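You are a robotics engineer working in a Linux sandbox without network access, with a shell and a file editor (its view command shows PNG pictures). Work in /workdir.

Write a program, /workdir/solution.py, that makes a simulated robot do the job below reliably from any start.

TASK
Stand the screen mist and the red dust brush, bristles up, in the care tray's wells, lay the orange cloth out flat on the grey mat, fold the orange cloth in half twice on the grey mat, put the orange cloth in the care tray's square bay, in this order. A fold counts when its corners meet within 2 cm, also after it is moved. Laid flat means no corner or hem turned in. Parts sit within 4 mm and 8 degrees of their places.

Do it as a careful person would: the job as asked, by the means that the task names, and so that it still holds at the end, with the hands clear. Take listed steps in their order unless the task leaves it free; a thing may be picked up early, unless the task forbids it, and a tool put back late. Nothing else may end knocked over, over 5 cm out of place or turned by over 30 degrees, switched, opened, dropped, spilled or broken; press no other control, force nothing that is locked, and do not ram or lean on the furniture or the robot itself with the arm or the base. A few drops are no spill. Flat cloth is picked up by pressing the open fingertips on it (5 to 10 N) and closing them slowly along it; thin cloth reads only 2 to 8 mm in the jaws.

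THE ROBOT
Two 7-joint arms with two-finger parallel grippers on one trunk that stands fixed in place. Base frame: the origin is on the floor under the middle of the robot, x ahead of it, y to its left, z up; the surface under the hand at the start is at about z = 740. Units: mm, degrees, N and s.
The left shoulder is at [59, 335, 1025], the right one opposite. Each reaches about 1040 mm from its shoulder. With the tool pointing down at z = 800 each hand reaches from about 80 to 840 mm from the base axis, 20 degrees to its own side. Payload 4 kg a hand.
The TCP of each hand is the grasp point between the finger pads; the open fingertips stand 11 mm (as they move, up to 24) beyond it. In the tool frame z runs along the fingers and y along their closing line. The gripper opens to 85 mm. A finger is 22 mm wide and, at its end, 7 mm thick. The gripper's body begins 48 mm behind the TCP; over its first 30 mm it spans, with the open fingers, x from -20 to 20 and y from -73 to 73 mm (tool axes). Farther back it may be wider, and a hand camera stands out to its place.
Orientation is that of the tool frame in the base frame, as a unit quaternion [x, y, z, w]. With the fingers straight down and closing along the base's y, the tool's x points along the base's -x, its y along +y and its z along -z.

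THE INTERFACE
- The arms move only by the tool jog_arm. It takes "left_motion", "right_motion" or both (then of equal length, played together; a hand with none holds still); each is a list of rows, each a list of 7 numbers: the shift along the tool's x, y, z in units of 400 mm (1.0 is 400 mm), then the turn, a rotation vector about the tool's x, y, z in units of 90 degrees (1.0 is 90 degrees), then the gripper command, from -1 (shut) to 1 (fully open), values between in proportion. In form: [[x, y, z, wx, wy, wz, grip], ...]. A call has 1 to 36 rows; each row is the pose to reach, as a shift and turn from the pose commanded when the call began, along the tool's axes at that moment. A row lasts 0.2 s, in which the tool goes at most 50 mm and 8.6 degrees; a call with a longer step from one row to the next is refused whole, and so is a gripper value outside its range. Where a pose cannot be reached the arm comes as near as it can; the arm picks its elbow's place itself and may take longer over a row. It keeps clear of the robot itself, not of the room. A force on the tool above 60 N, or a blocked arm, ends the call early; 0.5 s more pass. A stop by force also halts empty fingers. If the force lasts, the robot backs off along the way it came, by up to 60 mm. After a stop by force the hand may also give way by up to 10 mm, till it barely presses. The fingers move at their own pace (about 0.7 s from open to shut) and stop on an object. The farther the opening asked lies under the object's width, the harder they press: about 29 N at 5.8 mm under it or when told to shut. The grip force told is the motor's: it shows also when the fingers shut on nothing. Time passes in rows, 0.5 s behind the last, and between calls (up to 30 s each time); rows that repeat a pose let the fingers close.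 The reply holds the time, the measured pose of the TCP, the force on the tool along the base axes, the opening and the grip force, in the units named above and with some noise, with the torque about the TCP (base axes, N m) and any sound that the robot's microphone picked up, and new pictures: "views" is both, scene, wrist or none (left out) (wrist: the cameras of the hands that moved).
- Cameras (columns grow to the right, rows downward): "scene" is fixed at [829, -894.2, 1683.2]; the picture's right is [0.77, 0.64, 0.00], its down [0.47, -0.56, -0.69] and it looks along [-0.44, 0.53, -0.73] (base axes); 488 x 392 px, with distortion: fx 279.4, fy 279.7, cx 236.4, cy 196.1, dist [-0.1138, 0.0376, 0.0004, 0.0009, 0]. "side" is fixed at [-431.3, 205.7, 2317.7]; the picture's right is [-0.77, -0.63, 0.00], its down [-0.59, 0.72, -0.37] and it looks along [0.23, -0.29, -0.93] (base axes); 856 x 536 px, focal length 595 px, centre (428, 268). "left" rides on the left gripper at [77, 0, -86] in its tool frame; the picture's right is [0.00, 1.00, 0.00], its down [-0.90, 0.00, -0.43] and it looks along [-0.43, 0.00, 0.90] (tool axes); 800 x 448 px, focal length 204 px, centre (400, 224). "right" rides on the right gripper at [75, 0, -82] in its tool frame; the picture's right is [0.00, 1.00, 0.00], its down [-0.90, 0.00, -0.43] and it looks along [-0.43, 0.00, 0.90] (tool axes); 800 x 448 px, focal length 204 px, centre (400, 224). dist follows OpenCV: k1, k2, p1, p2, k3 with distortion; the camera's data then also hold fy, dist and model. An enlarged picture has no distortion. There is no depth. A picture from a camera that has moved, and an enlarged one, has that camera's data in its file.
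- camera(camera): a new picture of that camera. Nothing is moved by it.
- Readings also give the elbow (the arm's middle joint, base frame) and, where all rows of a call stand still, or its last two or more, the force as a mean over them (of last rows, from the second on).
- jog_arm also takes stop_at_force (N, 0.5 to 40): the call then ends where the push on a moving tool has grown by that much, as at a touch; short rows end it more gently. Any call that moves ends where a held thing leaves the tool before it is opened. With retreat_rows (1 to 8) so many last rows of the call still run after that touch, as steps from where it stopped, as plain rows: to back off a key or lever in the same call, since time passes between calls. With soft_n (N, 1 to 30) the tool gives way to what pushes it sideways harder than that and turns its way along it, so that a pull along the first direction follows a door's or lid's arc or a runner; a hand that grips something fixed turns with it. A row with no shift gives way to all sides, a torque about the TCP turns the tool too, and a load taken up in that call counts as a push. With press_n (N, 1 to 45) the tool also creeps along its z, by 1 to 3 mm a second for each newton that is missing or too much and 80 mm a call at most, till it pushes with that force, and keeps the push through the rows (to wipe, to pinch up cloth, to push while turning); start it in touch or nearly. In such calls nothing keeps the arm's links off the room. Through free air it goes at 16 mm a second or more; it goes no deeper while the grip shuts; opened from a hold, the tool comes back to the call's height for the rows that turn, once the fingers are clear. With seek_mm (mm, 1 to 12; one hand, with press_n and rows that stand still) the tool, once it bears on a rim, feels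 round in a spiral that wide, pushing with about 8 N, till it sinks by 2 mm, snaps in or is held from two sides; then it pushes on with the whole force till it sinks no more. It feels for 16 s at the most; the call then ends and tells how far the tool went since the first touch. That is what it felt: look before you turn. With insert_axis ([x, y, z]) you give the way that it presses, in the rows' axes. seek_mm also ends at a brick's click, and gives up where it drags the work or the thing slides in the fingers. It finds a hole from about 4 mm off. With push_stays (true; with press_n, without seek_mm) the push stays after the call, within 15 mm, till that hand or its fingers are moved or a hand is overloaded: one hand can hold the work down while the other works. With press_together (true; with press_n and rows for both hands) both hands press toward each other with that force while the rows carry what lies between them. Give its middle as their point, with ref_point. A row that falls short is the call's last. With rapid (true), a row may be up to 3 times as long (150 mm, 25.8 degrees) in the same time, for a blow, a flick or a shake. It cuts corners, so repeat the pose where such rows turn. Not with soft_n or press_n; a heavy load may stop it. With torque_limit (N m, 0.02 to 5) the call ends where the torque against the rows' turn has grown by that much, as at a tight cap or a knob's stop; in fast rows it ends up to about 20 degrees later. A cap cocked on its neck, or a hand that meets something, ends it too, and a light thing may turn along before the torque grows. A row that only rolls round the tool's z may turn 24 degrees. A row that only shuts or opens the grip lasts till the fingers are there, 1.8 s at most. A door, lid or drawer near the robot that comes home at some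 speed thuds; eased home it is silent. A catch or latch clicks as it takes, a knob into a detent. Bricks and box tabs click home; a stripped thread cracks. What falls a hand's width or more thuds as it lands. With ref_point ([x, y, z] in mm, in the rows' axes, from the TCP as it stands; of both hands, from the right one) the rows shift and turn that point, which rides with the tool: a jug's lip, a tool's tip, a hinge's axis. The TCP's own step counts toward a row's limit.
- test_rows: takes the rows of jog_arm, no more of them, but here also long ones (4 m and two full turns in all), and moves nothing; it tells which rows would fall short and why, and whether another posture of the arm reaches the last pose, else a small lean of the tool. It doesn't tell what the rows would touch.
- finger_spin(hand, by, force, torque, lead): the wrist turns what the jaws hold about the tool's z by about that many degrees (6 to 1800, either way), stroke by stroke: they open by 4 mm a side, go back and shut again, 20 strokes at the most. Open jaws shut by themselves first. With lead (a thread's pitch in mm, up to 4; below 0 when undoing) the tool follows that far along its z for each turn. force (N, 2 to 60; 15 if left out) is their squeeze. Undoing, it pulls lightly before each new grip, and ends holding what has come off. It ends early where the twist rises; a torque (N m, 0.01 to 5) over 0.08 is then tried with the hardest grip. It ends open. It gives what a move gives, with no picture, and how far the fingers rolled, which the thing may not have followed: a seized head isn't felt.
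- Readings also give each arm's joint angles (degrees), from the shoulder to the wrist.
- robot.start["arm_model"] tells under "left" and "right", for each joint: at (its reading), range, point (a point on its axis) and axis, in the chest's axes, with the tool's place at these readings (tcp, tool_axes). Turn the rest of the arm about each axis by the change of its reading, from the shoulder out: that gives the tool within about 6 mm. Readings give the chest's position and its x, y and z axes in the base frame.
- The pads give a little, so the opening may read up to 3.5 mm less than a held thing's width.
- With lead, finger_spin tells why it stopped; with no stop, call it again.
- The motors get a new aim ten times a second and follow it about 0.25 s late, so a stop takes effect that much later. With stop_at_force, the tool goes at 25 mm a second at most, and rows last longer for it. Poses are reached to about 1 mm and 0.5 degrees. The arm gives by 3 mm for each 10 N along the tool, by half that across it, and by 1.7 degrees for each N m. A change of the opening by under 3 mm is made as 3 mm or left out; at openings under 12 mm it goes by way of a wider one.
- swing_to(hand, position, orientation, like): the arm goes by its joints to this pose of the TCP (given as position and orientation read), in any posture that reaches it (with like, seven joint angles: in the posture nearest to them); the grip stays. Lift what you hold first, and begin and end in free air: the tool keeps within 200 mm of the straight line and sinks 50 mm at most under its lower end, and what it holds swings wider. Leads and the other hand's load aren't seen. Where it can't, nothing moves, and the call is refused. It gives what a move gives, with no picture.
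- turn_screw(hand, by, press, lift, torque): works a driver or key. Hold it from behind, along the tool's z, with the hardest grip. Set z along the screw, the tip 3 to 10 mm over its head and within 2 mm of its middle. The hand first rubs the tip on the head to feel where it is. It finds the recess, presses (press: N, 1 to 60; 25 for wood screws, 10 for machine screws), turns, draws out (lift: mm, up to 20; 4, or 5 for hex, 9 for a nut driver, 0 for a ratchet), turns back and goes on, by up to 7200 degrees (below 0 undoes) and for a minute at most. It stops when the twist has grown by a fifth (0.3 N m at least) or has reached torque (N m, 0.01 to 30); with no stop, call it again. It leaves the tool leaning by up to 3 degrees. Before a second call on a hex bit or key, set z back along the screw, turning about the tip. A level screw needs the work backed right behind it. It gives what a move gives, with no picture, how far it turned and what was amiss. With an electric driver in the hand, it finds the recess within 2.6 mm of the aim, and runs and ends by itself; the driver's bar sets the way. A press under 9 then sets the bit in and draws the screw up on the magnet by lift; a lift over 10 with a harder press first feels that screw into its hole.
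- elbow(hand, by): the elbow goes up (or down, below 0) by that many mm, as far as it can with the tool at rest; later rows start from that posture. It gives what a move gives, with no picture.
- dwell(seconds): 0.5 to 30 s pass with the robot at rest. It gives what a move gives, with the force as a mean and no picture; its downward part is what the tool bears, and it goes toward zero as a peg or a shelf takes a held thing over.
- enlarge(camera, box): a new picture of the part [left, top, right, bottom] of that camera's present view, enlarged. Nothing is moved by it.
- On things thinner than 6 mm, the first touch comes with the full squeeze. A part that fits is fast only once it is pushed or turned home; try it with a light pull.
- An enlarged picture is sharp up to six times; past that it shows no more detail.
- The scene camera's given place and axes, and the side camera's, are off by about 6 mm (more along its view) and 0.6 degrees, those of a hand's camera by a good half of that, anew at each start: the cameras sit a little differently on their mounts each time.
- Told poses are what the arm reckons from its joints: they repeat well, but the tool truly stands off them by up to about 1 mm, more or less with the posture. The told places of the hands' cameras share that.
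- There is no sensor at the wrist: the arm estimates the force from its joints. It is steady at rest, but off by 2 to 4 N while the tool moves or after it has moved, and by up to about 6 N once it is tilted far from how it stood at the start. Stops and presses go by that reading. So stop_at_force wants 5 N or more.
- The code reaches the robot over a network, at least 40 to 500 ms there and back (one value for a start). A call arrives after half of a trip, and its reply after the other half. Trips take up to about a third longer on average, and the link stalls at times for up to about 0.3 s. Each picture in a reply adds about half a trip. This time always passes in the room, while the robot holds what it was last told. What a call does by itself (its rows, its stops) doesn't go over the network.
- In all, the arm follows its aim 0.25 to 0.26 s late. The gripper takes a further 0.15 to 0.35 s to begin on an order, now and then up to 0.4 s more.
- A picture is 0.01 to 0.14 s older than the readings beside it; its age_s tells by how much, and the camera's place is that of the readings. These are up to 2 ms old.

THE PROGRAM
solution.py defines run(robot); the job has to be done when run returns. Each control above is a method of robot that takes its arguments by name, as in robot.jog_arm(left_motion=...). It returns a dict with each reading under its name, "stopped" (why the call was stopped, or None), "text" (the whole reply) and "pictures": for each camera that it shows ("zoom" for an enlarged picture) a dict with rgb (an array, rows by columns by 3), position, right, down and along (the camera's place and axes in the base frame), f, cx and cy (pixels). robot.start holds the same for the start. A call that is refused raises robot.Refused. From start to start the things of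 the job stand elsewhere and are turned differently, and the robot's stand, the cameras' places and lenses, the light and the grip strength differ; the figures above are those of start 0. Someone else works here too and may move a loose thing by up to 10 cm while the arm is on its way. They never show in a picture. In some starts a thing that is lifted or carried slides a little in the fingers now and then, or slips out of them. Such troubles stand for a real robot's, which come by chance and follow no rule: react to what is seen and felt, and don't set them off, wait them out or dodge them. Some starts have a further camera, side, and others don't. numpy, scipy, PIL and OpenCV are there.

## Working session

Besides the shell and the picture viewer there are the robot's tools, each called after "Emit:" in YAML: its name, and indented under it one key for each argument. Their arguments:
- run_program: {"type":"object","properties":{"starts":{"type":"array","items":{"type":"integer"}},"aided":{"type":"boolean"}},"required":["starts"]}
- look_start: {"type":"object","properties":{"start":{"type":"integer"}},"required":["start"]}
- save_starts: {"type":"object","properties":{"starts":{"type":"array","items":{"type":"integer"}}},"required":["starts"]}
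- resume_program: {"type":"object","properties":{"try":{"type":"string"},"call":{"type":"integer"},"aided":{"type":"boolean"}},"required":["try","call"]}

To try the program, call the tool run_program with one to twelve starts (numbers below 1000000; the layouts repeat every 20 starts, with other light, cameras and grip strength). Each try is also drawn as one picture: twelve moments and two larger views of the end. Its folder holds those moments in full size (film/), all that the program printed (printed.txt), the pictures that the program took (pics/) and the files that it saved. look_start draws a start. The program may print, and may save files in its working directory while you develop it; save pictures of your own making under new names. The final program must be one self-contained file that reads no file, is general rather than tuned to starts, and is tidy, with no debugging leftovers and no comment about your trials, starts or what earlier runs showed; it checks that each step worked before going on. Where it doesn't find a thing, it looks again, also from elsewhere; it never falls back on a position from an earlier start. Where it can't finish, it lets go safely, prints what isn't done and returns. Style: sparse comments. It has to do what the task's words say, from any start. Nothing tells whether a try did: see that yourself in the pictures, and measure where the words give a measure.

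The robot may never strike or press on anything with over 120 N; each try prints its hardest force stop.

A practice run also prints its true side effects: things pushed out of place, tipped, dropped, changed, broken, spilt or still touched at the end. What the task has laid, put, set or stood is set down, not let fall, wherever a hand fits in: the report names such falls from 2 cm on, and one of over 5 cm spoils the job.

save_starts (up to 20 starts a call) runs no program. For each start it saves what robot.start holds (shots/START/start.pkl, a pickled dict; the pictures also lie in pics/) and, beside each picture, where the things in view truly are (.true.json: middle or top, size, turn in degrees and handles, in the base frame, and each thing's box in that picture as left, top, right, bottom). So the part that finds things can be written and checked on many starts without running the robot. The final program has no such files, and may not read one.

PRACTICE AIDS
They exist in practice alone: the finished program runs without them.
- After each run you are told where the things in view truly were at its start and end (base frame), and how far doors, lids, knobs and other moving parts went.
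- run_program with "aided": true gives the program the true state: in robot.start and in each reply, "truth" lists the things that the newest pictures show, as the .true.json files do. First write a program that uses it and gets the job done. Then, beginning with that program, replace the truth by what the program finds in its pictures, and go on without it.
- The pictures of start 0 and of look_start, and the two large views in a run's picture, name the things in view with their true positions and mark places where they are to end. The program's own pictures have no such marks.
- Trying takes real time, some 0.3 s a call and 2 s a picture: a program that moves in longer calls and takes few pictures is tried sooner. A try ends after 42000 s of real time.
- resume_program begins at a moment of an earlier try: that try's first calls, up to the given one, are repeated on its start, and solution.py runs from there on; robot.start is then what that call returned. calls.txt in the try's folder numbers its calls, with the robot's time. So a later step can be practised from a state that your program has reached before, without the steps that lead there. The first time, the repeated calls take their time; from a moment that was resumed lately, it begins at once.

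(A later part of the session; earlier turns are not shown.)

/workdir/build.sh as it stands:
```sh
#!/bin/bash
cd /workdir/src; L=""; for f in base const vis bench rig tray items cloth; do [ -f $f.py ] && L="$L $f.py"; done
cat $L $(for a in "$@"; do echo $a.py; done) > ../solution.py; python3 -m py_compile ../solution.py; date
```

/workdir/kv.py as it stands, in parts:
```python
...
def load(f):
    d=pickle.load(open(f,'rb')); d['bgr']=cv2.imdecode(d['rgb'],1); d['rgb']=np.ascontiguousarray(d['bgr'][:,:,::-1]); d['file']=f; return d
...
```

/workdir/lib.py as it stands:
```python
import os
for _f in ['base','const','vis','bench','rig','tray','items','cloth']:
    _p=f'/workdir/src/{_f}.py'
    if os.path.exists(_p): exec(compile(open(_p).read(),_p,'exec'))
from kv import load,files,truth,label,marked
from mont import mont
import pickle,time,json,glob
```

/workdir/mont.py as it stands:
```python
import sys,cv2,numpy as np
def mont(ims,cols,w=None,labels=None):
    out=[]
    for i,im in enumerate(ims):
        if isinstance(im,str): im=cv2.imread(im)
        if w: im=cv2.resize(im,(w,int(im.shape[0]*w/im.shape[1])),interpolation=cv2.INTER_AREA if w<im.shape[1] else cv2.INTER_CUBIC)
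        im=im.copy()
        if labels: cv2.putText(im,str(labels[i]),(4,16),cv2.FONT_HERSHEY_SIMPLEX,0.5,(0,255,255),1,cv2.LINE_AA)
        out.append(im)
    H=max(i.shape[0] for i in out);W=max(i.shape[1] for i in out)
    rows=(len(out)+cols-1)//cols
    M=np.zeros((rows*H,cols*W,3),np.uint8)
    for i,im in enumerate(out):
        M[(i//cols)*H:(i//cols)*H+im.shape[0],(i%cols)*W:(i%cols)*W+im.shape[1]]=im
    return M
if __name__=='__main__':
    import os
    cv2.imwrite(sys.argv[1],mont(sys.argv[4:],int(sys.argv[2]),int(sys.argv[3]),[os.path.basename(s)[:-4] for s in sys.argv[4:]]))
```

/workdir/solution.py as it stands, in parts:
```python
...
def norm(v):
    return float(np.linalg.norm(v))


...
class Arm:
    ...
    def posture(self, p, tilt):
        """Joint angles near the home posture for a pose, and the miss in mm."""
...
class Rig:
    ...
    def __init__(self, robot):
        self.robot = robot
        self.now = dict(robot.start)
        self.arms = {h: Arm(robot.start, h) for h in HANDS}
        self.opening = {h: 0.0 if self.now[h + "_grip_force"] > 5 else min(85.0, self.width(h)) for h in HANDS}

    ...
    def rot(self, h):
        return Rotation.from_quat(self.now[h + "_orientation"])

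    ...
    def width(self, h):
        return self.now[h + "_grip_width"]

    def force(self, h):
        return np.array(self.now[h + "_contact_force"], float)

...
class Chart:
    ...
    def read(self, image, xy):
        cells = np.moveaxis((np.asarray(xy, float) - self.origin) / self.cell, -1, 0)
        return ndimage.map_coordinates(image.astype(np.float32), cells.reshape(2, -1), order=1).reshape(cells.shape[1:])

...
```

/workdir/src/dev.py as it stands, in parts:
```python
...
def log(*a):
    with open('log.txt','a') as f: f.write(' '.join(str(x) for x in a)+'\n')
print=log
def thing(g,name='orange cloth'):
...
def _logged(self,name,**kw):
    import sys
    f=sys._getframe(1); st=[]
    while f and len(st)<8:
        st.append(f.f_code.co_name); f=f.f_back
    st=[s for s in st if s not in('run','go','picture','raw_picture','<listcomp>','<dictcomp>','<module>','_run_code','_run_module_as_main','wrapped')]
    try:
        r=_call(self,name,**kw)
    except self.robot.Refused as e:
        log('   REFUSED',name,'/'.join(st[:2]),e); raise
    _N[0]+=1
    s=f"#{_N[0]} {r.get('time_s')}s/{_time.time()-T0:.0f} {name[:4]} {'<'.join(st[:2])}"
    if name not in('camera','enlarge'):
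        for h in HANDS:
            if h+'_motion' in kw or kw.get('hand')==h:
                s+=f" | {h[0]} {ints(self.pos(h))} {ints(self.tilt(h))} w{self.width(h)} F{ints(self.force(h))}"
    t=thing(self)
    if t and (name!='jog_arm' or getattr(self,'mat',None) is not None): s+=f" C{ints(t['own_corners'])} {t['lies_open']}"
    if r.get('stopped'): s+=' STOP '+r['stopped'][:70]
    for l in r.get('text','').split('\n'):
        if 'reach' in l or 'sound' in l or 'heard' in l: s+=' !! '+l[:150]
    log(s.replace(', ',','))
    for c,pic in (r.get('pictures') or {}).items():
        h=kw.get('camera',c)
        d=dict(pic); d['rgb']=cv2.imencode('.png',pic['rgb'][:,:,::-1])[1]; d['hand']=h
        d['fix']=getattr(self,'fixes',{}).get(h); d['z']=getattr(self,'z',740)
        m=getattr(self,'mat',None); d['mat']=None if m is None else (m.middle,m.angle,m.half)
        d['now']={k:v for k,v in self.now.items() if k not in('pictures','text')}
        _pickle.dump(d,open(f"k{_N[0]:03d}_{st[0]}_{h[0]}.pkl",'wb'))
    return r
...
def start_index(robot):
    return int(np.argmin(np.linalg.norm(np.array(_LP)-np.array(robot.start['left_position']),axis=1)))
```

Emit:
run_program:
  starts: [0,1,3,4,8,11,14,19]
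  aided: true

```text
start 0: the program crashed; ended at 9 s after 1 calls; force stops 0; side effects: none; picture: runs/007_start0/film.png
truly, at the start (base frame, mm): screen mist middle [516.0, 294.0, 785.0], turned -87.0 degrees; red dust brush middle [508.0, 224.0, 768.0], turned 44.0 degrees; orange cloth middle [555.0, -303.0, 762.0], its own corners [[553.0, -313.0, 741.0], [534.0, -404.0, 741.0], [555.0, -283.0, 808.0], [616.0, -231.0, 741.0]], 27% lying open; grey mat top [668.0, -45.0, 740.0], turned -90.0 degrees; care tray's square bay top [657.0, 265.0, 744.0], turned -90.0 degrees; care tray middle [688.0, 265.0, 755.0], turned -90.0 degrees; white charging lead middle [767.0, -410.0, 742.0]
truly, at the end (base frame, mm): screen mist middle [516.0, 294.0, 785.0], turned -87.0 degrees; red dust brush middle [508.0, 224.0, 768.0], turned 44.0 degrees; orange cloth middle [555.0, -303.0, 762.0], its own corners [[553.0, -313.0, 741.0], [534.0, -404.0, 741.0], [555.0, -283.0, 808.0], [616.0, -231.0, 741.0]], 27% lying open; grey mat top [668.0, -45.0, 740.0], turned -90.0 degrees; care tray's square bay top [657.0, 265.0, 744.0], turned -90.0 degrees; care tray middle [688.0, 265.0, 755.0], turned -90.0 degrees; white charging lead middle [767.0, -410.0, 742.0]
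Traceback (most recent call last):
  File "solution.py", line 601, in run
    g.survey(); m=g.mat; z=g.z
    ~~~~~~~~^^
  File "solution.py", line 442, in survey
    if not self.swing(h, p, tilt):
           ~~~~~~~~~~^^^^^^^^^^^^
  File "solution.py", line 122, in swing
    self.call("swing_to", hand=h, position=p.tolist(), orientation=turn_of(tilt).as_quat().tolist(),
    ~~~~~~~~~^^^^^^^^^^^^^^^^^^^^^^^^^^^^^^^^^^^^^^^^^^^^^^^^^^^^^^^^^^^^^^^^^^^^^^^^^^^^^^^^^^^^^^^
  File "solution.py", line 562, in _logged
    log(s.replace(', ',','))
    ~~~^^^^^^^^^^^^^^^^^^^^^
  File "solution.py", line 532, in log
    with open('log.txt','a') as f: print(*a,file=f)
                                   ~~~~~^^^^^^^^^^^
TypeError: log() got an unexpected keyword argument 'file'

start 1: the program crashed; ended at 9 s after 1 calls; force stops 0; side effects: none; picture: runs/007_start1/film.png
truly, at the start (base frame, mm): screen mist middle [346.0, 287.0, 785.0], turned -65.0 degrees; red dust brush middle [365.0, 223.0, 768.0], turned 102.0 degrees; orange cloth middle [401.0, -263.0, 764.0], its own corners [[405.0, -269.0, 740.0], [388.0, -363.0, 741.0], [408.0, -234.0, 778.0], [436.0, -170.0, 741.0]], 23% lying open; grey mat top [518.0, 5.0, 740.0], turned -90.0 degrees; care tray's square bay top [507.0, 315.0, 744.0], turned -90.0 degrees; white charging lead middle [617.0, -360.0, 742.0]; care tray middle [538.0, 315.0, 755.0], turned -90.0 degrees; small flat plug middle [716.0, -334.0, 744.0], turned -90.0 degrees; wide plug middle [717.0, -386.0, 744.0], turned -90.0 degrees; black charging lead middle [618.0, -484.0, 742.0]
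truly, at the end (base frame, mm): screen mist middle [346.0, 287.0, 785.0], turned -65.0 degrees; red dust brush middle [365.0, 223.0, 768.0], turned 102.0 degrees; orange cloth middle [401.0, -263.0, 764.0], its own corners [[405.0, -269.0, 740.0], [388.0, -363.0, 741.0], [408.0, -234.0, 778.0], [436.0, -170.0, 741.0]], 23% lying open; grey mat top [518.0, 5.0, 740.0], turned -90.0 degrees; care tray's square bay top [507.0, 315.0, 744.0], turned -90.0 degrees; care tray middle [538.0, 315.0, 755.0], turned -90.0 degrees; white charging lead middle [617.0, -360.0, 742.0]; small flat plug middle [716.0, -334.0, 744.0], turned -90.0 degrees; wide plug middle [717.0, -386.0, 744.0], turned -90.0 degrees; black charging lead middle [618.0, -484.0, 742.0]
Traceback (most recent call last):
  File "solution.py", line 601, in run
    g.survey(); m=g.mat; z=g.z
    ~~~~~~~~^^
  File "solution.py", line 442, in survey
    if not self.swing(h, p, tilt):
           ~~~~~~~~~~^^^^^^^^^^^^
  File "solution.py", line 122, in swing
    self.call("swing_to", hand=h, position=p.tolist(), orientation=turn_of(tilt).as_quat().tolist(),
    ~~~~~~~~~^^^^^^^^^^^^^^^^^^^^^^^^^^^^^^^^^^^^^^^^^^^^^^^^^^^^^^^^^^^^^^^^^^^^^^^^^^^^^^^^^^^^^^^
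  File "solution.py", line 562, in _logged
    log(s.replace(', ',','))
    ~~~^^^^^^^^^^^^^^^^^^^^^
  File "solution.py", line 532, in log
    with open('log.txt','a') as f: print(*a,file=f)
                                   ~~~~~^^^^^^^^^^^
TypeError: log() got an unexpected keyword argument 'file'

start 3: the program crashed; ended at 9 s after 1 calls; force stops 0; side effects: none; picture: runs/007_start3/film.png
truly, at the start (base frame, mm): screen mist middle [472.0, 238.0, 785.0], turned -90.0 degrees; red dust brush middle [448.0, 188.0, 768.0], turned 5.0 degrees; orange cloth middle [508.0, -368.0, 767.0], its own corners [[520.0, -378.0, 741.0], [492.0, -467.0, 741.0], [503.0, -344.0, 788.0], [572.0, -273.0, 741.0]], 22% lying open; grey mat top [618.0, -95.0, 740.0], turned -90.0 degrees; care tray's square bay top [607.0, 215.0, 744.0], turned -90.0 degrees; care tray middle [638.0, 215.0, 755.0], turned -90.0 degrees; white charging lead middle [717.0, -460.0, 742.0]
truly, at the end (base frame, mm): screen mist middle [472.0, 238.0, 785.0], turned -90.0 degrees; red dust brush middle [448.0, 188.0, 768.0], turned 5.0 degrees; orange cloth middle [508.0, -368.0, 767.0], its own corners [[520.0, -378.0, 741.0], [492.0, -467.0, 741.0], [503.0, -344.0, 788.0], [572.0, -273.0, 741.0]], 22% lying open; grey mat top [618.0, -95.0, 740.0], turned -90.0 degrees; care tray's square bay top [607.0, 215.0, 744.0], turned -90.0 degrees; care tray middle [638.0, 215.0, 755.0], turned -90.0 degrees; white charging lead middle [717.0, -460.0, 742.0]
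Traceback (most recent call last):
  File "solution.py", line 601, in run
    g.survey(); m=g.mat; z=g.z
    ~~~~~~~~^^
  File "solution.py", line 442, in survey
    if not self.swing(h, p, tilt):
           ~~~~~~~~~~^^^^^^^^^^^^
  File "solution.py", line 122, in swing
    self.call("swing_to", hand=h, position=p.tolist(), orientation=turn_of(tilt).as_quat().tolist(),
    ~~~~~~~~~^^^^^^^^^^^^^^^^^^^^^^^^^^^^^^^^^^^^^^^^^^^^^^^^^^^^^^^^^^^^^^^^^^^^^^^^^^^^^^^^^^^^^^^
  File "solution.py", line 562, in _logged
    log(s.replace(', ',','))
    ~~~^^^^^^^^^^^^^^^^^^^^^
  File "solution.py", line 532, in log
    with open('log.txt','a') as f: print(*a,file=f)
                                   ~~~~~^^^^^^^^^^^
TypeError: log() got an unexpected keyword argument 'file'

start 4: the program crashed; ended at 9 s after 1 calls; force stops 0; side effects: none; picture: runs/007_start4/film.png
truly, at the start (base frame, mm): screen mist middle [401.0, 405.0, 785.0], turned -83.0 degrees; red dust brush middle [393.0, 336.0, 768.0], turned 152.0 degrees; orange cloth middle [470.0, -209.0, 763.0], its own corners [[468.0, -224.0, 742.0], [460.0, -310.0, 741.0], [470.0, -178.0, 783.0], [483.0, -108.0, 741.0]], 22% lying open; grey mat top [568.0, 55.0, 740.0], turned -90.0 degrees; care tray's square bay top [557.0, 365.0, 744.0], turned -90.0 degrees; care tray middle [588.0, 365.0, 755.0], turned -90.0 degrees; white charging lead middle [667.0, -310.0, 742.0]
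truly, at the end (base frame, mm): screen mist middle [401.0, 405.0, 785.0], turned -83.0 degrees; red dust brush middle [393.0, 336.0, 768.0], turned 152.0 degrees; orange cloth middle [470.0, -209.0, 763.0], its own corners [[468.0, -224.0, 742.0], [460.0, -310.0, 741.0], [470.0, -178.0, 783.0], [483.0, -108.0, 741.0]], 22% lying open; grey mat top [568.0, 55.0, 740.0], turned -90.0 degrees; care tray's square bay top [557.0, 365.0, 744.0], turned -90.0 degrees; care tray middle [588.0, 365.0, 755.0], turned -90.0 degrees; white charging lead middle [667.0, -310.0, 742.0]
Traceback (most recent call last):
  File "solution.py", line 601, in run
    g.survey(); m=g.mat; z=g.z
    ~~~~~~~~^^
  File "solution.py", line 442, in survey
    if not self.swing(h, p, tilt):
           ~~~~~~~~~~^^^^^^^^^^^^
  File "solution.py", line 122, in swing
    self.call("swing_to", hand=h, position=p.tolist(), orientation=turn_of(tilt).as_quat().tolist(),
    ~~~~~~~~~^^^^^^^^^^^^^^^^^^^^^^^^^^^^^^^^^^^^^^^^^^^^^^^^^^^^^^^^^^^^^^^^^^^^^^^^^^^^^^^^^^^^^^^
  File "solution.py", line 562, in _logged
    log(s.replace(', ',','))
    ~~~^^^^^^^^^^^^^^^^^^^^^
  File "solution.py", line 532, in log
    with open('log.txt','a') as f: print(*a,file=f)
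                                   ~~~~~^^^^^^^^^^^
TypeError: log() got an unexpected keyword argument 'file'

start 8: the program crashed; ended at 8 s after 1 calls; force stops 0; side effects: none; picture: runs/007_start8/film.png
truly, at the start (base frame, mm): screen mist middle [463.0, 374.0, 785.0], turned 45.0 degrees; red dust brush middle [436.0, 273.0, 768.0], turned -87.0 degrees; orange cloth middle [511.0, -223.0, 764.0], its own corners [[523.0, -224.0, 741.0], [524.0, -322.0, 741.0], [491.0, -205.0, 803.0], [552.0, -113.0, 745.0]], 24% lying open; grey mat top [618.0, 55.0, 740.0], turned -90.0 degrees; care tray's square bay top [607.0, 365.0, 744.0], turned -90.0 degrees; care tray middle [638.0, 365.0, 755.0], turned -90.0 degrees
truly, at the end (base frame, mm): screen mist middle [463.0, 374.0, 785.0], turned 45.0 degrees; red dust brush middle [436.0, 273.0, 768.0], turned -87.0 degrees; orange cloth middle [511.0, -223.0, 764.0], its own corners [[523.0, -224.0, 741.0], [524.0, -322.0, 741.0], [491.0, -205.0, 803.0], [552.0, -113.0, 745.0]], 24% lying open; grey mat top [618.0, 55.0, 740.0], turned -90.0 degrees; care tray's square bay top [607.0, 365.0, 744.0], turned -90.0 degrees; care tray middle [638.0, 365.0, 755.0], turned -90.0 degrees
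Traceback (most recent call last):
  File "solution.py", line 601, in run
    g.survey(); m=g.mat; z=g.z
    ~~~~~~~~^^
  File "solution.py", line 442, in survey
    if not self.swing(h, p, tilt):
           ~~~~~~~~~~^^^^^^^^^^^^
  File "solution.py", line 122, in swing
    self.call("swing_to", hand=h, position=p.tolist(), orientation=turn_of(tilt).as_quat().tolist(),
    ~~~~~~~~~^^^^^^^^^^^^^^^^^^^^^^^^^^^^^^^^^^^^^^^^^^^^^^^^^^^^^^^^^^^^^^^^^^^^^^^^^^^^^^^^^^^^^^^
  File "solution.py", line 562, in _logged
    log(s.replace(', ',','))
    ~~~^^^^^^^^^^^^^^^^^^^^^
  File "solution.py", line 532, in log
    with open('log.txt','a') as f: print(*a,file=f)
                                   ~~~~~^^^^^^^^^^^
TypeError: log() got an unexpected keyword argument 'file'

start 11: the program crashed; ended at 8 s after 1 calls; force stops 0; side effects: none; picture: runs/007_start11/film.png
truly, at the start (base frame, mm): screen mist middle [463.0, 385.0, 785.0], turned -91.0 degrees; red dust brush middle [453.0, 301.0, 768.0], turned -123.0 degrees; orange cloth middle [516.0, -228.0, 765.0], its own corners [[563.0, -239.0, 741.0], [578.0, -310.0, 742.0], [523.0, -186.0, 792.0], [517.0, -140.0, 748.0]], 25% lying open; grey mat top [618.0, 55.0, 740.0], turned -90.0 degrees; care tray's square bay top [607.0, 365.0, 744.0], turned -90.0 degrees; care tray middle [638.0, 365.0, 755.0], turned -90.0 degrees
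truly, at the end (base frame, mm): screen mist middle [463.0, 385.0, 785.0], turned -91.0 degrees; red dust brush middle [453.0, 301.0, 768.0], turned -123.0 degrees; orange cloth middle [516.0, -228.0, 765.0], its own corners [[563.0, -239.0, 741.0], [578.0, -310.0, 742.0], [523.0, -186.0, 792.0], [517.0, -140.0, 748.0]], 25% lying open; grey mat top [618.0, 55.0, 740.0], turned -90.0 degrees; care tray's square bay top [607.0, 365.0, 744.0], turned -90.0 degrees; care tray middle [638.0, 365.0, 755.0], turned -90.0 degrees
Traceback (most recent call last):
  File "solution.py", line 601, in run
    g.survey(); m=g.mat; z=g.z
    ~~~~~~~~^^
  File "solution.py", line 442, in survey
    if not self.swing(h, p, tilt):
           ~~~~~~~~~~^^^^^^^^^^^^
  File "solution.py", line 122, in swing
    self.call("swing_to", hand=h, position=p.tolist(), orientation=turn_of(tilt).as_quat().tolist(),
    ~~~~~~~~~^^^^^^^^^^^^^^^^^^^^^^^^^^^^^^^^^^^^^^^^^^^^^^^^^^^^^^^^^^^^^^^^^^^^^^^^^^^^^^^^^^^^^^^
  File "solution.py", line 562, in _logged
    log(s.replace(', ',','))
    ~~~^^^^^^^^^^^^^^^^^^^^^
  File "solution.py", line 532, in log
    with open('log.txt','a') as f: print(*a,file=f)
                                   ~~~~~^^^^^^^^^^^
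TypeError: log() got an unexpected keyword argument 'file'

start 14: the program crashed; ended at 10 s after 1 calls; force stops 0; side effects: none; picture: runs/007_start14/film.png
truly, at the start (base frame, mm): screen mist middle [552.0, 348.0, 785.0], turned 26.0 degrees; red dust brush middle [557.0, 263.0, 768.0], turned 119.0 degrees; orange cloth middle [627.0, -288.0, 766.0], its own corners [[624.0, -288.0, 741.0], [608.0, -381.0, 741.0], [676.0, -292.0, 782.0], [683.0, -174.0, 741.0]], 22% lying open; grey mat top [718.0, 5.0, 740.0], turned -90.0 degrees; care tray's square bay top [707.0, 315.0, 744.0], turned -90.0 degrees; care tray middle [738.0, 315.0, 755.0], turned -90.0 degrees
truly, at the end (base frame, mm): screen mist middle [552.0, 348.0, 785.0], turned 26.0 degrees; red dust brush middle [557.0, 263.0, 768.0], turned 119.0 degrees; orange cloth middle [627.0, -288.0, 766.0], its own corners [[624.0, -288.0, 741.0], [608.0, -381.0, 741.0], [676.0, -292.0, 782.0], [683.0, -174.0, 741.0]], 22% lying open; grey mat top [718.0, 5.0, 740.0], turned -90.0 degrees; care tray's square bay top [707.0, 315.0, 744.0], turned -90.0 degrees; care tray middle [738.0, 315.0, 755.0], turned -90.0 degrees
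Traceback (most recent call last):
  File "solution.py", line 601, in run
    g.survey(); m=g.mat; z=g.z
    ~~~~~~~~^^
  File "solution.py", line 442, in survey
    if not self.swing(h, p, tilt):
           ~~~~~~~~~~^^^^^^^^^^^^
  File "solution.py", line 122, in swing
    self.call("swing_to", hand=h, position=p.tolist(), orientation=turn_of(tilt).as_quat().tolist(),
    ~~~~~~~~~^^^^^^^^^^^^^^^^^^^^^^^^^^^^^^^^^^^^^^^^^^^^^^^^^^^^^^^^^^^^^^^^^^^^^^^^^^^^^^^^^^^^^^^
  File "solution.py", line 562, in _logged
    log(s.replace(', ',','))
    ~~~^^^^^^^^^^^^^^^^^^^^^
  File "solution.py", line 532, in log
    with open('log.txt','a') as f: print(*a,file=f)
                                   ~~~~~^^^^^^^^^^^
TypeError: log() got an unexpected keyword argument 'file'

start 19: the program crashed; ended at 7 s after 1 calls; force stops 0; side effects: none; picture: runs/007_start19/film.png
truly, at the start (base frame, mm): screen mist middle [419.0, 437.0, 785.0], turned -11.0 degrees; red dust brush middle [418.0, 357.0, 768.0], turned -87.0 degrees; orange cloth middle [439.0, -175.0, 767.0], its own corners [[459.0, -199.0, 741.0], [444.0, -273.0, 741.0], [441.0, -148.0, 787.0], [489.0, -86.0, 741.0]], 22% lying open; grey mat top [568.0, 105.0, 740.0], turned -90.0 degrees; care tray's square bay top [557.0, 415.0, 744.0], turned -90.0 degrees; care tray middle [588.0, 415.0, 755.0], turned -90.0 degrees
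truly, at the end (base frame, mm): screen mist middle [419.0, 437.0, 785.0], turned -11.0 degrees; red dust brush middle [418.0, 357.0, 768.0], turned -87.0 degrees; orange cloth middle [439.0, -175.0, 767.0], its own corners [[459.0, -199.0, 741.0], [444.0, -273.0, 741.0], [441.0, -148.0, 787.0], [489.0, -86.0, 741.0]], 22% lying open; grey mat top [568.0, 105.0, 740.0], turned -90.0 degrees; care tray's square bay top [557.0, 415.0, 744.0], turned -90.0 degrees; care tray middle [588.0, 415.0, 755.0], turned -90.0 degrees
Traceback (most recent call last):
  File "solution.py", line 601, in run
    g.survey(); m=g.mat; z=g.z
    ~~~~~~~~^^
  File "solution.py", line 442, in survey
    if not self.swing(h, p, tilt):
           ~~~~~~~~~~^^^^^^^^^^^^
  File "solution.py", line 122, in swing
    self.call("swing_to", hand=h, position=p.tolist(), orientation=turn_of(tilt).as_quat().tolist(),
    ~~~~~~~~~^^^^^^^^^^^^^^^^^^^^^^^^^^^^^^^^^^^^^^^^^^^^^^^^^^^^^^^^^^^^^^^^^^^^^^^^^^^^^^^^^^^^^^^
  File "solution.py", line 562, in _logged
    log(s.replace(', ',','))
    ~~~^^^^^^^^^^^^^^^^^^^^^
  File "solution.py", line 532, in log
    with open('log.txt','a') as f: print(*a,file=f)
                                   ~~~~~^^^^^^^^^^^
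TypeError: log() got an unexpected keyword argument 'file'
```

```bash
cd /workdir/runs; for d in 007_*; do echo "== $d"; grep -E '^(mat|HEAP|KITE)|REFUSED|!!|STOP' $d/log.txt | sed 's/ C\[\[.*\]\] [0-9.]*//' | cut -c1-260; tail -1 $d/log.txt; done
```

```text
== 007_start0
== 007_start1
== 007_start11
== 007_start14
== 007_start19
== 007_start3
== 007_start4
== 007_start8
```

```bash
cd /workdir; python3 - <<'E'
s=open('src/dev.py').read()
s=s.replace("with open('log.txt','a') as f: print(*a,file=f)","with open('log.txt','a') as f: f.write(' '.join(str(x) for x in a)+'\\n')")
open('src/dev.py','w').write(s)
E
cat > src/guard.py <<'E'

_run=run
def run(robot):
    try: _run(robot)
    except Exception:
        import traceback; log('CRASH',traceback.format_exc())
E
cat > mock.py <<'E'
"""Kinematic stand-in for smoke tests: flat rendering, no physics."""
import sys,os,pickle,json,glob,runpy,numpy as np,cv2
from scipy.spatial.transform import Rotation as R
class Robot:
    class Refused(Exception): pass
    def __init__(s,k,ns):
        s.start=pickle.load(open(f'/workdir/shots/{k}/start.pkl','rb')); T={}
        for f in glob.glob(f'/workdir/shots/{k}/pics/*.true.json'):
            for t in json.load(open(f))['things']: T[t['name']]=t
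        s.T=T; s.start['truth']=list(T.values()); s.ns=ns
        s.p={h:np.array(s.start[h+'_position']) for h in('left','right')}
        s.r={h:R.from_quat(s.start[h+'_orientation']) for h in s.p}; s.w={h:85. for h in s.p}; s.t=0
        s.cam={h:{k:s.r[h].inv().apply(np.array(s.start['pictures'][h][k])-(s.p[h] if k=='position' else 0)) for k in('position','right','down','along')} for h in s.p}
        s.arm={h:ns['Arm'](s.start,h) for h in s.p}
        c=np.array(T['orange cloth']['centre'][:2]); s.poly=c+np.array([[-80,0],[0,-110],[80,0],[0,110]])
        m=np.array(T['grey mat']['top'][:2]); s.m=m
        mode=os.environ.get('CLOTH','')
        if mode=='flat': s.poly=m+np.array([[-1,-1],[1,-1],[1,1],[-1,1]])*148
        if mode=='half': s.poly=m+np.array([[-1,-1],[0,-1],[0,1],[-1,1]])*148
        if mode=='kite': s.poly=m+np.array([[-40,-250],[50,60],[-40,140],[-130,60]])
    def reply(s,pics=None):
        d={'stopped':None,'text':'','time_s':round(s.t,1),'truth':s.start['truth'],'pictures':pics or {}}
        for h in s.p:
            d.update({h+'_position':s.p[h].tolist(),h+'_orientation':s.r[h].as_quat().tolist(),h+'_grip_width':max(s.w[h],float(os.environ.get('W',2))),h+'_grip_force':0,h+'_contact_force':[0,0,0],h+'_joint angles':[0,25,0,90,0,65,0]})
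        return d
    def jog_arm(s,**kw):
        for h in s.p:
            rows=kw.get(h+'_motion')
            if rows is None: continue
            rows=np.array(rows); assert len(rows)<=36
            st=np.diff(np.vstack([np.zeros(7),rows]),axis=0); rr=R.from_rotvec(np.vstack([np.zeros(3),rows[:,3:6]])*90,degrees=True)
            if np.linalg.norm(st[:,:3],axis=1).max()*400>50.01 or np.degrees((rr[:-1].inv()*rr[1:]).magnitude()).max()>8.6: print('refused'); raise s.Refused('step')
            P=s.p[h]+s.r[h].apply(rows[:,:3]*400); Rs=s.r[h]*rr[1:]
            for i in sorted({len(rows)//3,2*len(rows)//3,len(rows)-1}):
                q,miss=s.arm[h].posture(P[i],s.ns['tilt_of'](Rs[i]))
                if miss>2: print('UNREACHABLE',h,P[i].round(),s.ns['tilt_of'](Rs[i]).round(),q.round(),round(miss))
            s.p[h]=P[-1]; s.r[h]=Rs[-1]; s.w[h]=(rows[-1,6]+1)*42.5; n=len(rows)
        s.t+=n*.2+.7
        return s.reply()
    def swing_to(s,hand,position,orientation,like=None):
        s.p[hand]=np.array(position); s.r[hand]=R.from_quat(orientation); s.t+=8; return s.reply()
    def dwell(s,seconds): s.t+=seconds; return s.reply()
    def elbow(s,hand,by): return s.reply()
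    def render(s,h,f,cx,cy):
        p={k:s.r[h].apply(v)+(s.p[h] if k=='position' else 0) for k,v in s.cam[h].items()}; p.update(f=f,cx=cx,cy=cy)
        v,u=np.mgrid[:448,:800]+.5; d=p['along']+((u-cx)/f)[...,None]*p['right']+((v-cy)/f)[...,None]*p['down']
        xy=(p['position']+d*(740-p['position'][2])/np.minimum(d[...,2:],-1e-3))[...,:2]; q=xy-s.m
        im=np.full((448,800,3),(110,100,90),np.uint8)
        im[(q[...,0]>-222)&(q[...,0]<480)&(q[...,1]<455)&(q[...,1]>-1400)]=(50,95,72)
        im[(abs(q[...,0])<190)&(abs(q[...,1])<200)]=(125,125,128)
        ins=np.ones((448,800),bool)
        for a,b in zip(s.poly,np.roll(s.poly,-1,0)): ins&=(b[0]-a[0])*(xy[...,1]-a[1])-(b[1]-a[1])*(xy[...,0]-a[0])>0
        im[ins]=(170,85,30); p['rgb']=im; return p
    def camera(s,camera): return s.reply({camera:s.render(camera,204.5,400,224)})
    def enlarge(s,camera,box):
        k=min(800/(box[2]-box[0]),448/(box[3]-box[1]))
        return s.reply({'zoom':s.render(camera,204.5*k,400-((box[0]+box[2])/2-400)*k,224-((box[1]+box[3])/2-224)*k)})
os.makedirs('/workdir/tmp/mock',exist_ok=True); os.chdir('/workdir/tmp/mock')
for k in sys.argv[1:]:
    for f in glob.glob('*'): os.remove(f)
    ns=runpy.run_path('/workdir/solution.py'); print('start',k); r=Robot(int(k),ns); ns['run'](r); print('sim time',round(r.t))
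    if os.path.exists('log.txt'): os.system("grep -A30 CRASH log.txt")
E
./build.sh dev exp6 guard; CLOTH=kite python3 mock.py 1 14 19 3; cut -c1-150 tmp/mock/log.txt | tail -12
```

```text
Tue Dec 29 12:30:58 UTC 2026
CRASH Traceback (most recent call last):
  File "/workdir/solution.py", line 637, in run
    try: _run(robot)
         ~~~~^^^^^^^
  File "/workdir/solution.py", line 601, in run
    g.survey(); m=g.mat; z=g.z
    ~~~~~~~~^^
  File "/workdir/solution.py", line 453, in survey
    raise GiveUp("the grey mat was not found")
<run_path>.GiveUp: the grey mat was not found

CRASH Traceback (most recent call last):
  File "/workdir/solution.py", line 637, in run
    try: _run(robot)
         ~~~~^^^^^^^
  File "/workdir/solution.py", line 601, in run
    g.survey(); m=g.mat; z=g.z
    ~~~~~~~~^^
  File "/workdir/solution.py", line 453, in survey
    raise GiveUp("the grey mat was not found")
<run_path>.GiveUp: the grey mat was not found

CRASH Traceback (most recent call last):
  File "/workdir/solution.py", line 637, in run
    try: _run(robot)
         ~~~~^^^^^^^
  File "/workdir/solution.py", line 601, in run
    g.survey(); m=g.mat; z=g.z
    ~~~~~~~~^^
  File "/workdir/solution.py", line 453, in survey
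    raise GiveUp("the grey mat was not found")
<run_path>.GiveUp: the grey mat was not found

CRASH Traceback (most recent call last):
  File "/workdir/solution.py", line 637, in run
    try: _run(robot)
         ~~~~^^^^^^^
  File "/workdir/solution.py", line 601, in run
    g.survey(); m=g.mat; z=g.z
    ~~~~~~~~^^
  File "/workdir/solution.py", line 453, in survey
    raise GiveUp("the grey mat was not found")
<run_path>.GiveUp: the grey mat was not found

start 1
sim time 22
start 14
sim time 22
start 19
sim time 22
start 3
sim time 22
#14 22.4s/1 came survey C[[520,-378,741],[492,-467,741],[503,-344,788],[572,-273,741]] 0.22
CRASH Traceback (most recent call last):
  File "/workdir/solution.py", line 637, in run
    try: _run(robot)
         ~~~~^^^^^^^
  File "/workdir/solution.py", line 601, in run
    g.survey(); m=g.mat; z=g.z
    ~~~~~~~~^^
  File "/workdir/solution.py", line 453, in survey
    raise GiveUp("the grey mat was not found")
<run_path>.GiveUp: the grey mat was not found
```

```bash
cd /workdir && ls -la . src runs && cat build.sh && wc -l src/*.py mock.py kv.py lib.py
```

```text
.:
total 92
drwxr-xr-x  9 agent agent  4096 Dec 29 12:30 .
drwxr-xr-x 22 root  root   4096 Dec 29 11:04 ..
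drwxr-xr-x  2 agent agent  4096 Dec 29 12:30 __pycache__
-rwxr-xr-x  1 agent agent   231 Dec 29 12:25 build.sh
-rw-r--r--  1 agent agent  1387 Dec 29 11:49 kv.py
-rw-r--r--  1 agent agent   276 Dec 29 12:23 lib.py
-rw-r--r--  1 agent agent  4339 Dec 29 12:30 mock.py
-rw-r--r--  1 agent agent   889 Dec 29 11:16 mont.py
drwxr-xr-x  2 agent agent  4096 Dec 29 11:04 pics
drwxr-xr-x 44 agent agent  4096 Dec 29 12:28 runs
drwxr-xr-x 22 agent agent  4096 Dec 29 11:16 shots
-rw-r--r--  1 agent agent 27571 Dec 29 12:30 solution.py
drwxr-xr-x  2 agent agent  4096 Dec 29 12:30 src
drwxr-xr-x  3 agent agent  4096 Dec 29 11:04 start0
-rw-r--r--  1 agent agent   490 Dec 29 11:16 summ.py
drwxr-xr-x  3 agent agent  4096 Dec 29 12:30 tmp

runs:
total 176
drwxr-xr-x 44 agent agent 4096 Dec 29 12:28 .
drwxr-xr-x  9 agent agent 4096 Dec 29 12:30 ..
drwxr-xr-x  4 agent agent 4096 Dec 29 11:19 002_start0
drwxr-xr-x  4 agent agent 4096 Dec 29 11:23 003_start0
drwxr-xr-x  4 agent agent 4096 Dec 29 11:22 003_start1
drwxr-xr-x  4 agent agent 4096 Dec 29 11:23 003_start2
drwxr-xr-x  4 agent agent 4096 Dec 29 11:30 004_start0
drwxr-xr-x  4 agent agent 4096 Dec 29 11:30 004_start1
drwxr-xr-x  4 agent agent 4096 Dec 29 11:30 004_start2
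drwxr-xr-x  4 agent agent 4096 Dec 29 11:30 004_start3
drwxr-xr-x  4 agent agent 4096 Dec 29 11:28 004_start4
drwxr-xr-x  4 agent agent 4096 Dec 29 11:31 004_start5
drwxr-xr-x  4 agent agent 4096 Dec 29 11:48 005_start10
drwxr-xr-x  4 agent agent 4096 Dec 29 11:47 005_start11
drwxr-xr-x  4 agent agent 4096 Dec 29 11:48 005_start12
drwxr-xr-x  4 agent agent 4096 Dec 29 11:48 005_start14
drwxr-xr-x  4 agent agent 4096 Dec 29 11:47 005_start15
drwxr-xr-x  4 agent agent 4096 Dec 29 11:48 005_start16
drwxr-xr-x  4 agent agent 4096 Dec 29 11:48 005_start19
drwxr-xr-x  4 agent agent 4096 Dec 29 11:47 005_start4
drwxr-xr-x  4 agent agent 4096 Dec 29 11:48 005_start6
drwxr-xr-x  4 agent agent 4096 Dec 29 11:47 005_start7
drwxr-xr-x  4 agent agent 4096 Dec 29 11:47 005_start8
drwxr-xr-x  4 agent agent 4096 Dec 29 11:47 005_start9
drwxr-xr-x  4 agent agent 4096 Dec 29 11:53 006_start1
drwxr-xr-x  4 agent agent 4096 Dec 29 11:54 006_start11
drwxr-xr-x  4 agent agent 4096 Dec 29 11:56 006_start12
drwxr-xr-x  4 agent agent 4096 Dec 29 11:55 006_start14
drwxr-xr-x  4 agent agent 4096 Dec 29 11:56 006_start15
drwxr-xr-x  4 agent agent 4096 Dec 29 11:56 006_start16
drwxr-xr-x  4 agent agent 4096 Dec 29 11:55 006_start19
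drwxr-xr-x  4 agent agent 4096 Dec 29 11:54 006_start3
drwxr-xr-x  4 agent agent 4096 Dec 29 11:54 006_start4
drwxr-xr-x  4 agent agent 4096 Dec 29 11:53 006_start5
drwxr-xr-x  4 agent agent 4096 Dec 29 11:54 006_start6
drwxr-xr-x  4 agent agent 4096 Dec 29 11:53 006_start8
drwxr-xr-x  4 agent agent 4096 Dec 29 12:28 007_start0
drwxr-xr-x  4 agent agent 4096 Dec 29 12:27 007_start1
drwxr-xr-x  4 agent agent 4096 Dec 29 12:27 007_start11
drwxr-xr-x  4 agent agent 4096 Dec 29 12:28 007_start14
drwxr-xr-x  4 agent agent 4096 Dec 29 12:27 007_start19
drwxr-xr-x  4 agent agent 4096 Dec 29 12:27 007_start3
drwxr-xr-x  4 agent agent 4096 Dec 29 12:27 007_start4
drwxr-xr-x  4 agent agent 4096 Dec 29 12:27 007_start8

src:
total 72
drwxr-xr-x 2 agent agent 4096 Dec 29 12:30 .
drwxr-xr-x 9 agent agent 4096 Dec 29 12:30 ..
-rw-r--r-- 1 agent agent 6697 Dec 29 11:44 base.py
-rw-r--r-- 1 agent agent 3712 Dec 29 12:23 bench.py
-rw-r--r-- 1 agent agent 2879 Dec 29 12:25 cloth.py
-rw-r--r-- 1 agent agent   79 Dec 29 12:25 const.py
-rw-r--r-- 1 agent agent 2617 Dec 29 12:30 dev.py
-rw-r--r-- 1 agent agent 1225 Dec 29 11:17 exp1.py
-rw-r--r-- 1 agent agent  568 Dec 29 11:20 exp2.py
-rw-r--r-- 1 agent agent 1228 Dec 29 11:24 exp3.py
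-rw-r--r-- 1 agent agent  947 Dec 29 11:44 exp4.py
-rw-r--r-- 1 agent agent 1995 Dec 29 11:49 exp5.py
-rw-r--r-- 1 agent agent 2742 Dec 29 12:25 exp6.py
-rw-r--r-- 1 agent agent  131 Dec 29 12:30 guard.py
-rw-r--r-- 1 agent agent 3400 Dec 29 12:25 rig.py
-rw-r--r-- 1 agent agent 5314 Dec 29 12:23 vis.py
#!/bin/bash
cd /workdir/src; L=""; for f in base const vis bench rig tray items cloth; do [ -f $f.py ] && L="$L $f.py"; done
cat $L $(for a in "$@"; do echo $a.py; done) > ../solution.py; python3 -m py_compile ../solution.py; date
  173 src/base.py
   78 src/bench.py
   65 src/cloth.py
    8 src/const.py
   48 src/dev.py
   22 src/exp1.py
   12 src/exp2.py
   19 src/exp3.py
   17 src/exp4.py
   32 src/exp5.py
   58 src/exp6.py
    6 src/guard.py
   68 src/rig.py
  135 src/vis.py
   62 mock.py
   25 kv.py
    7 lib.py
  835 total
```

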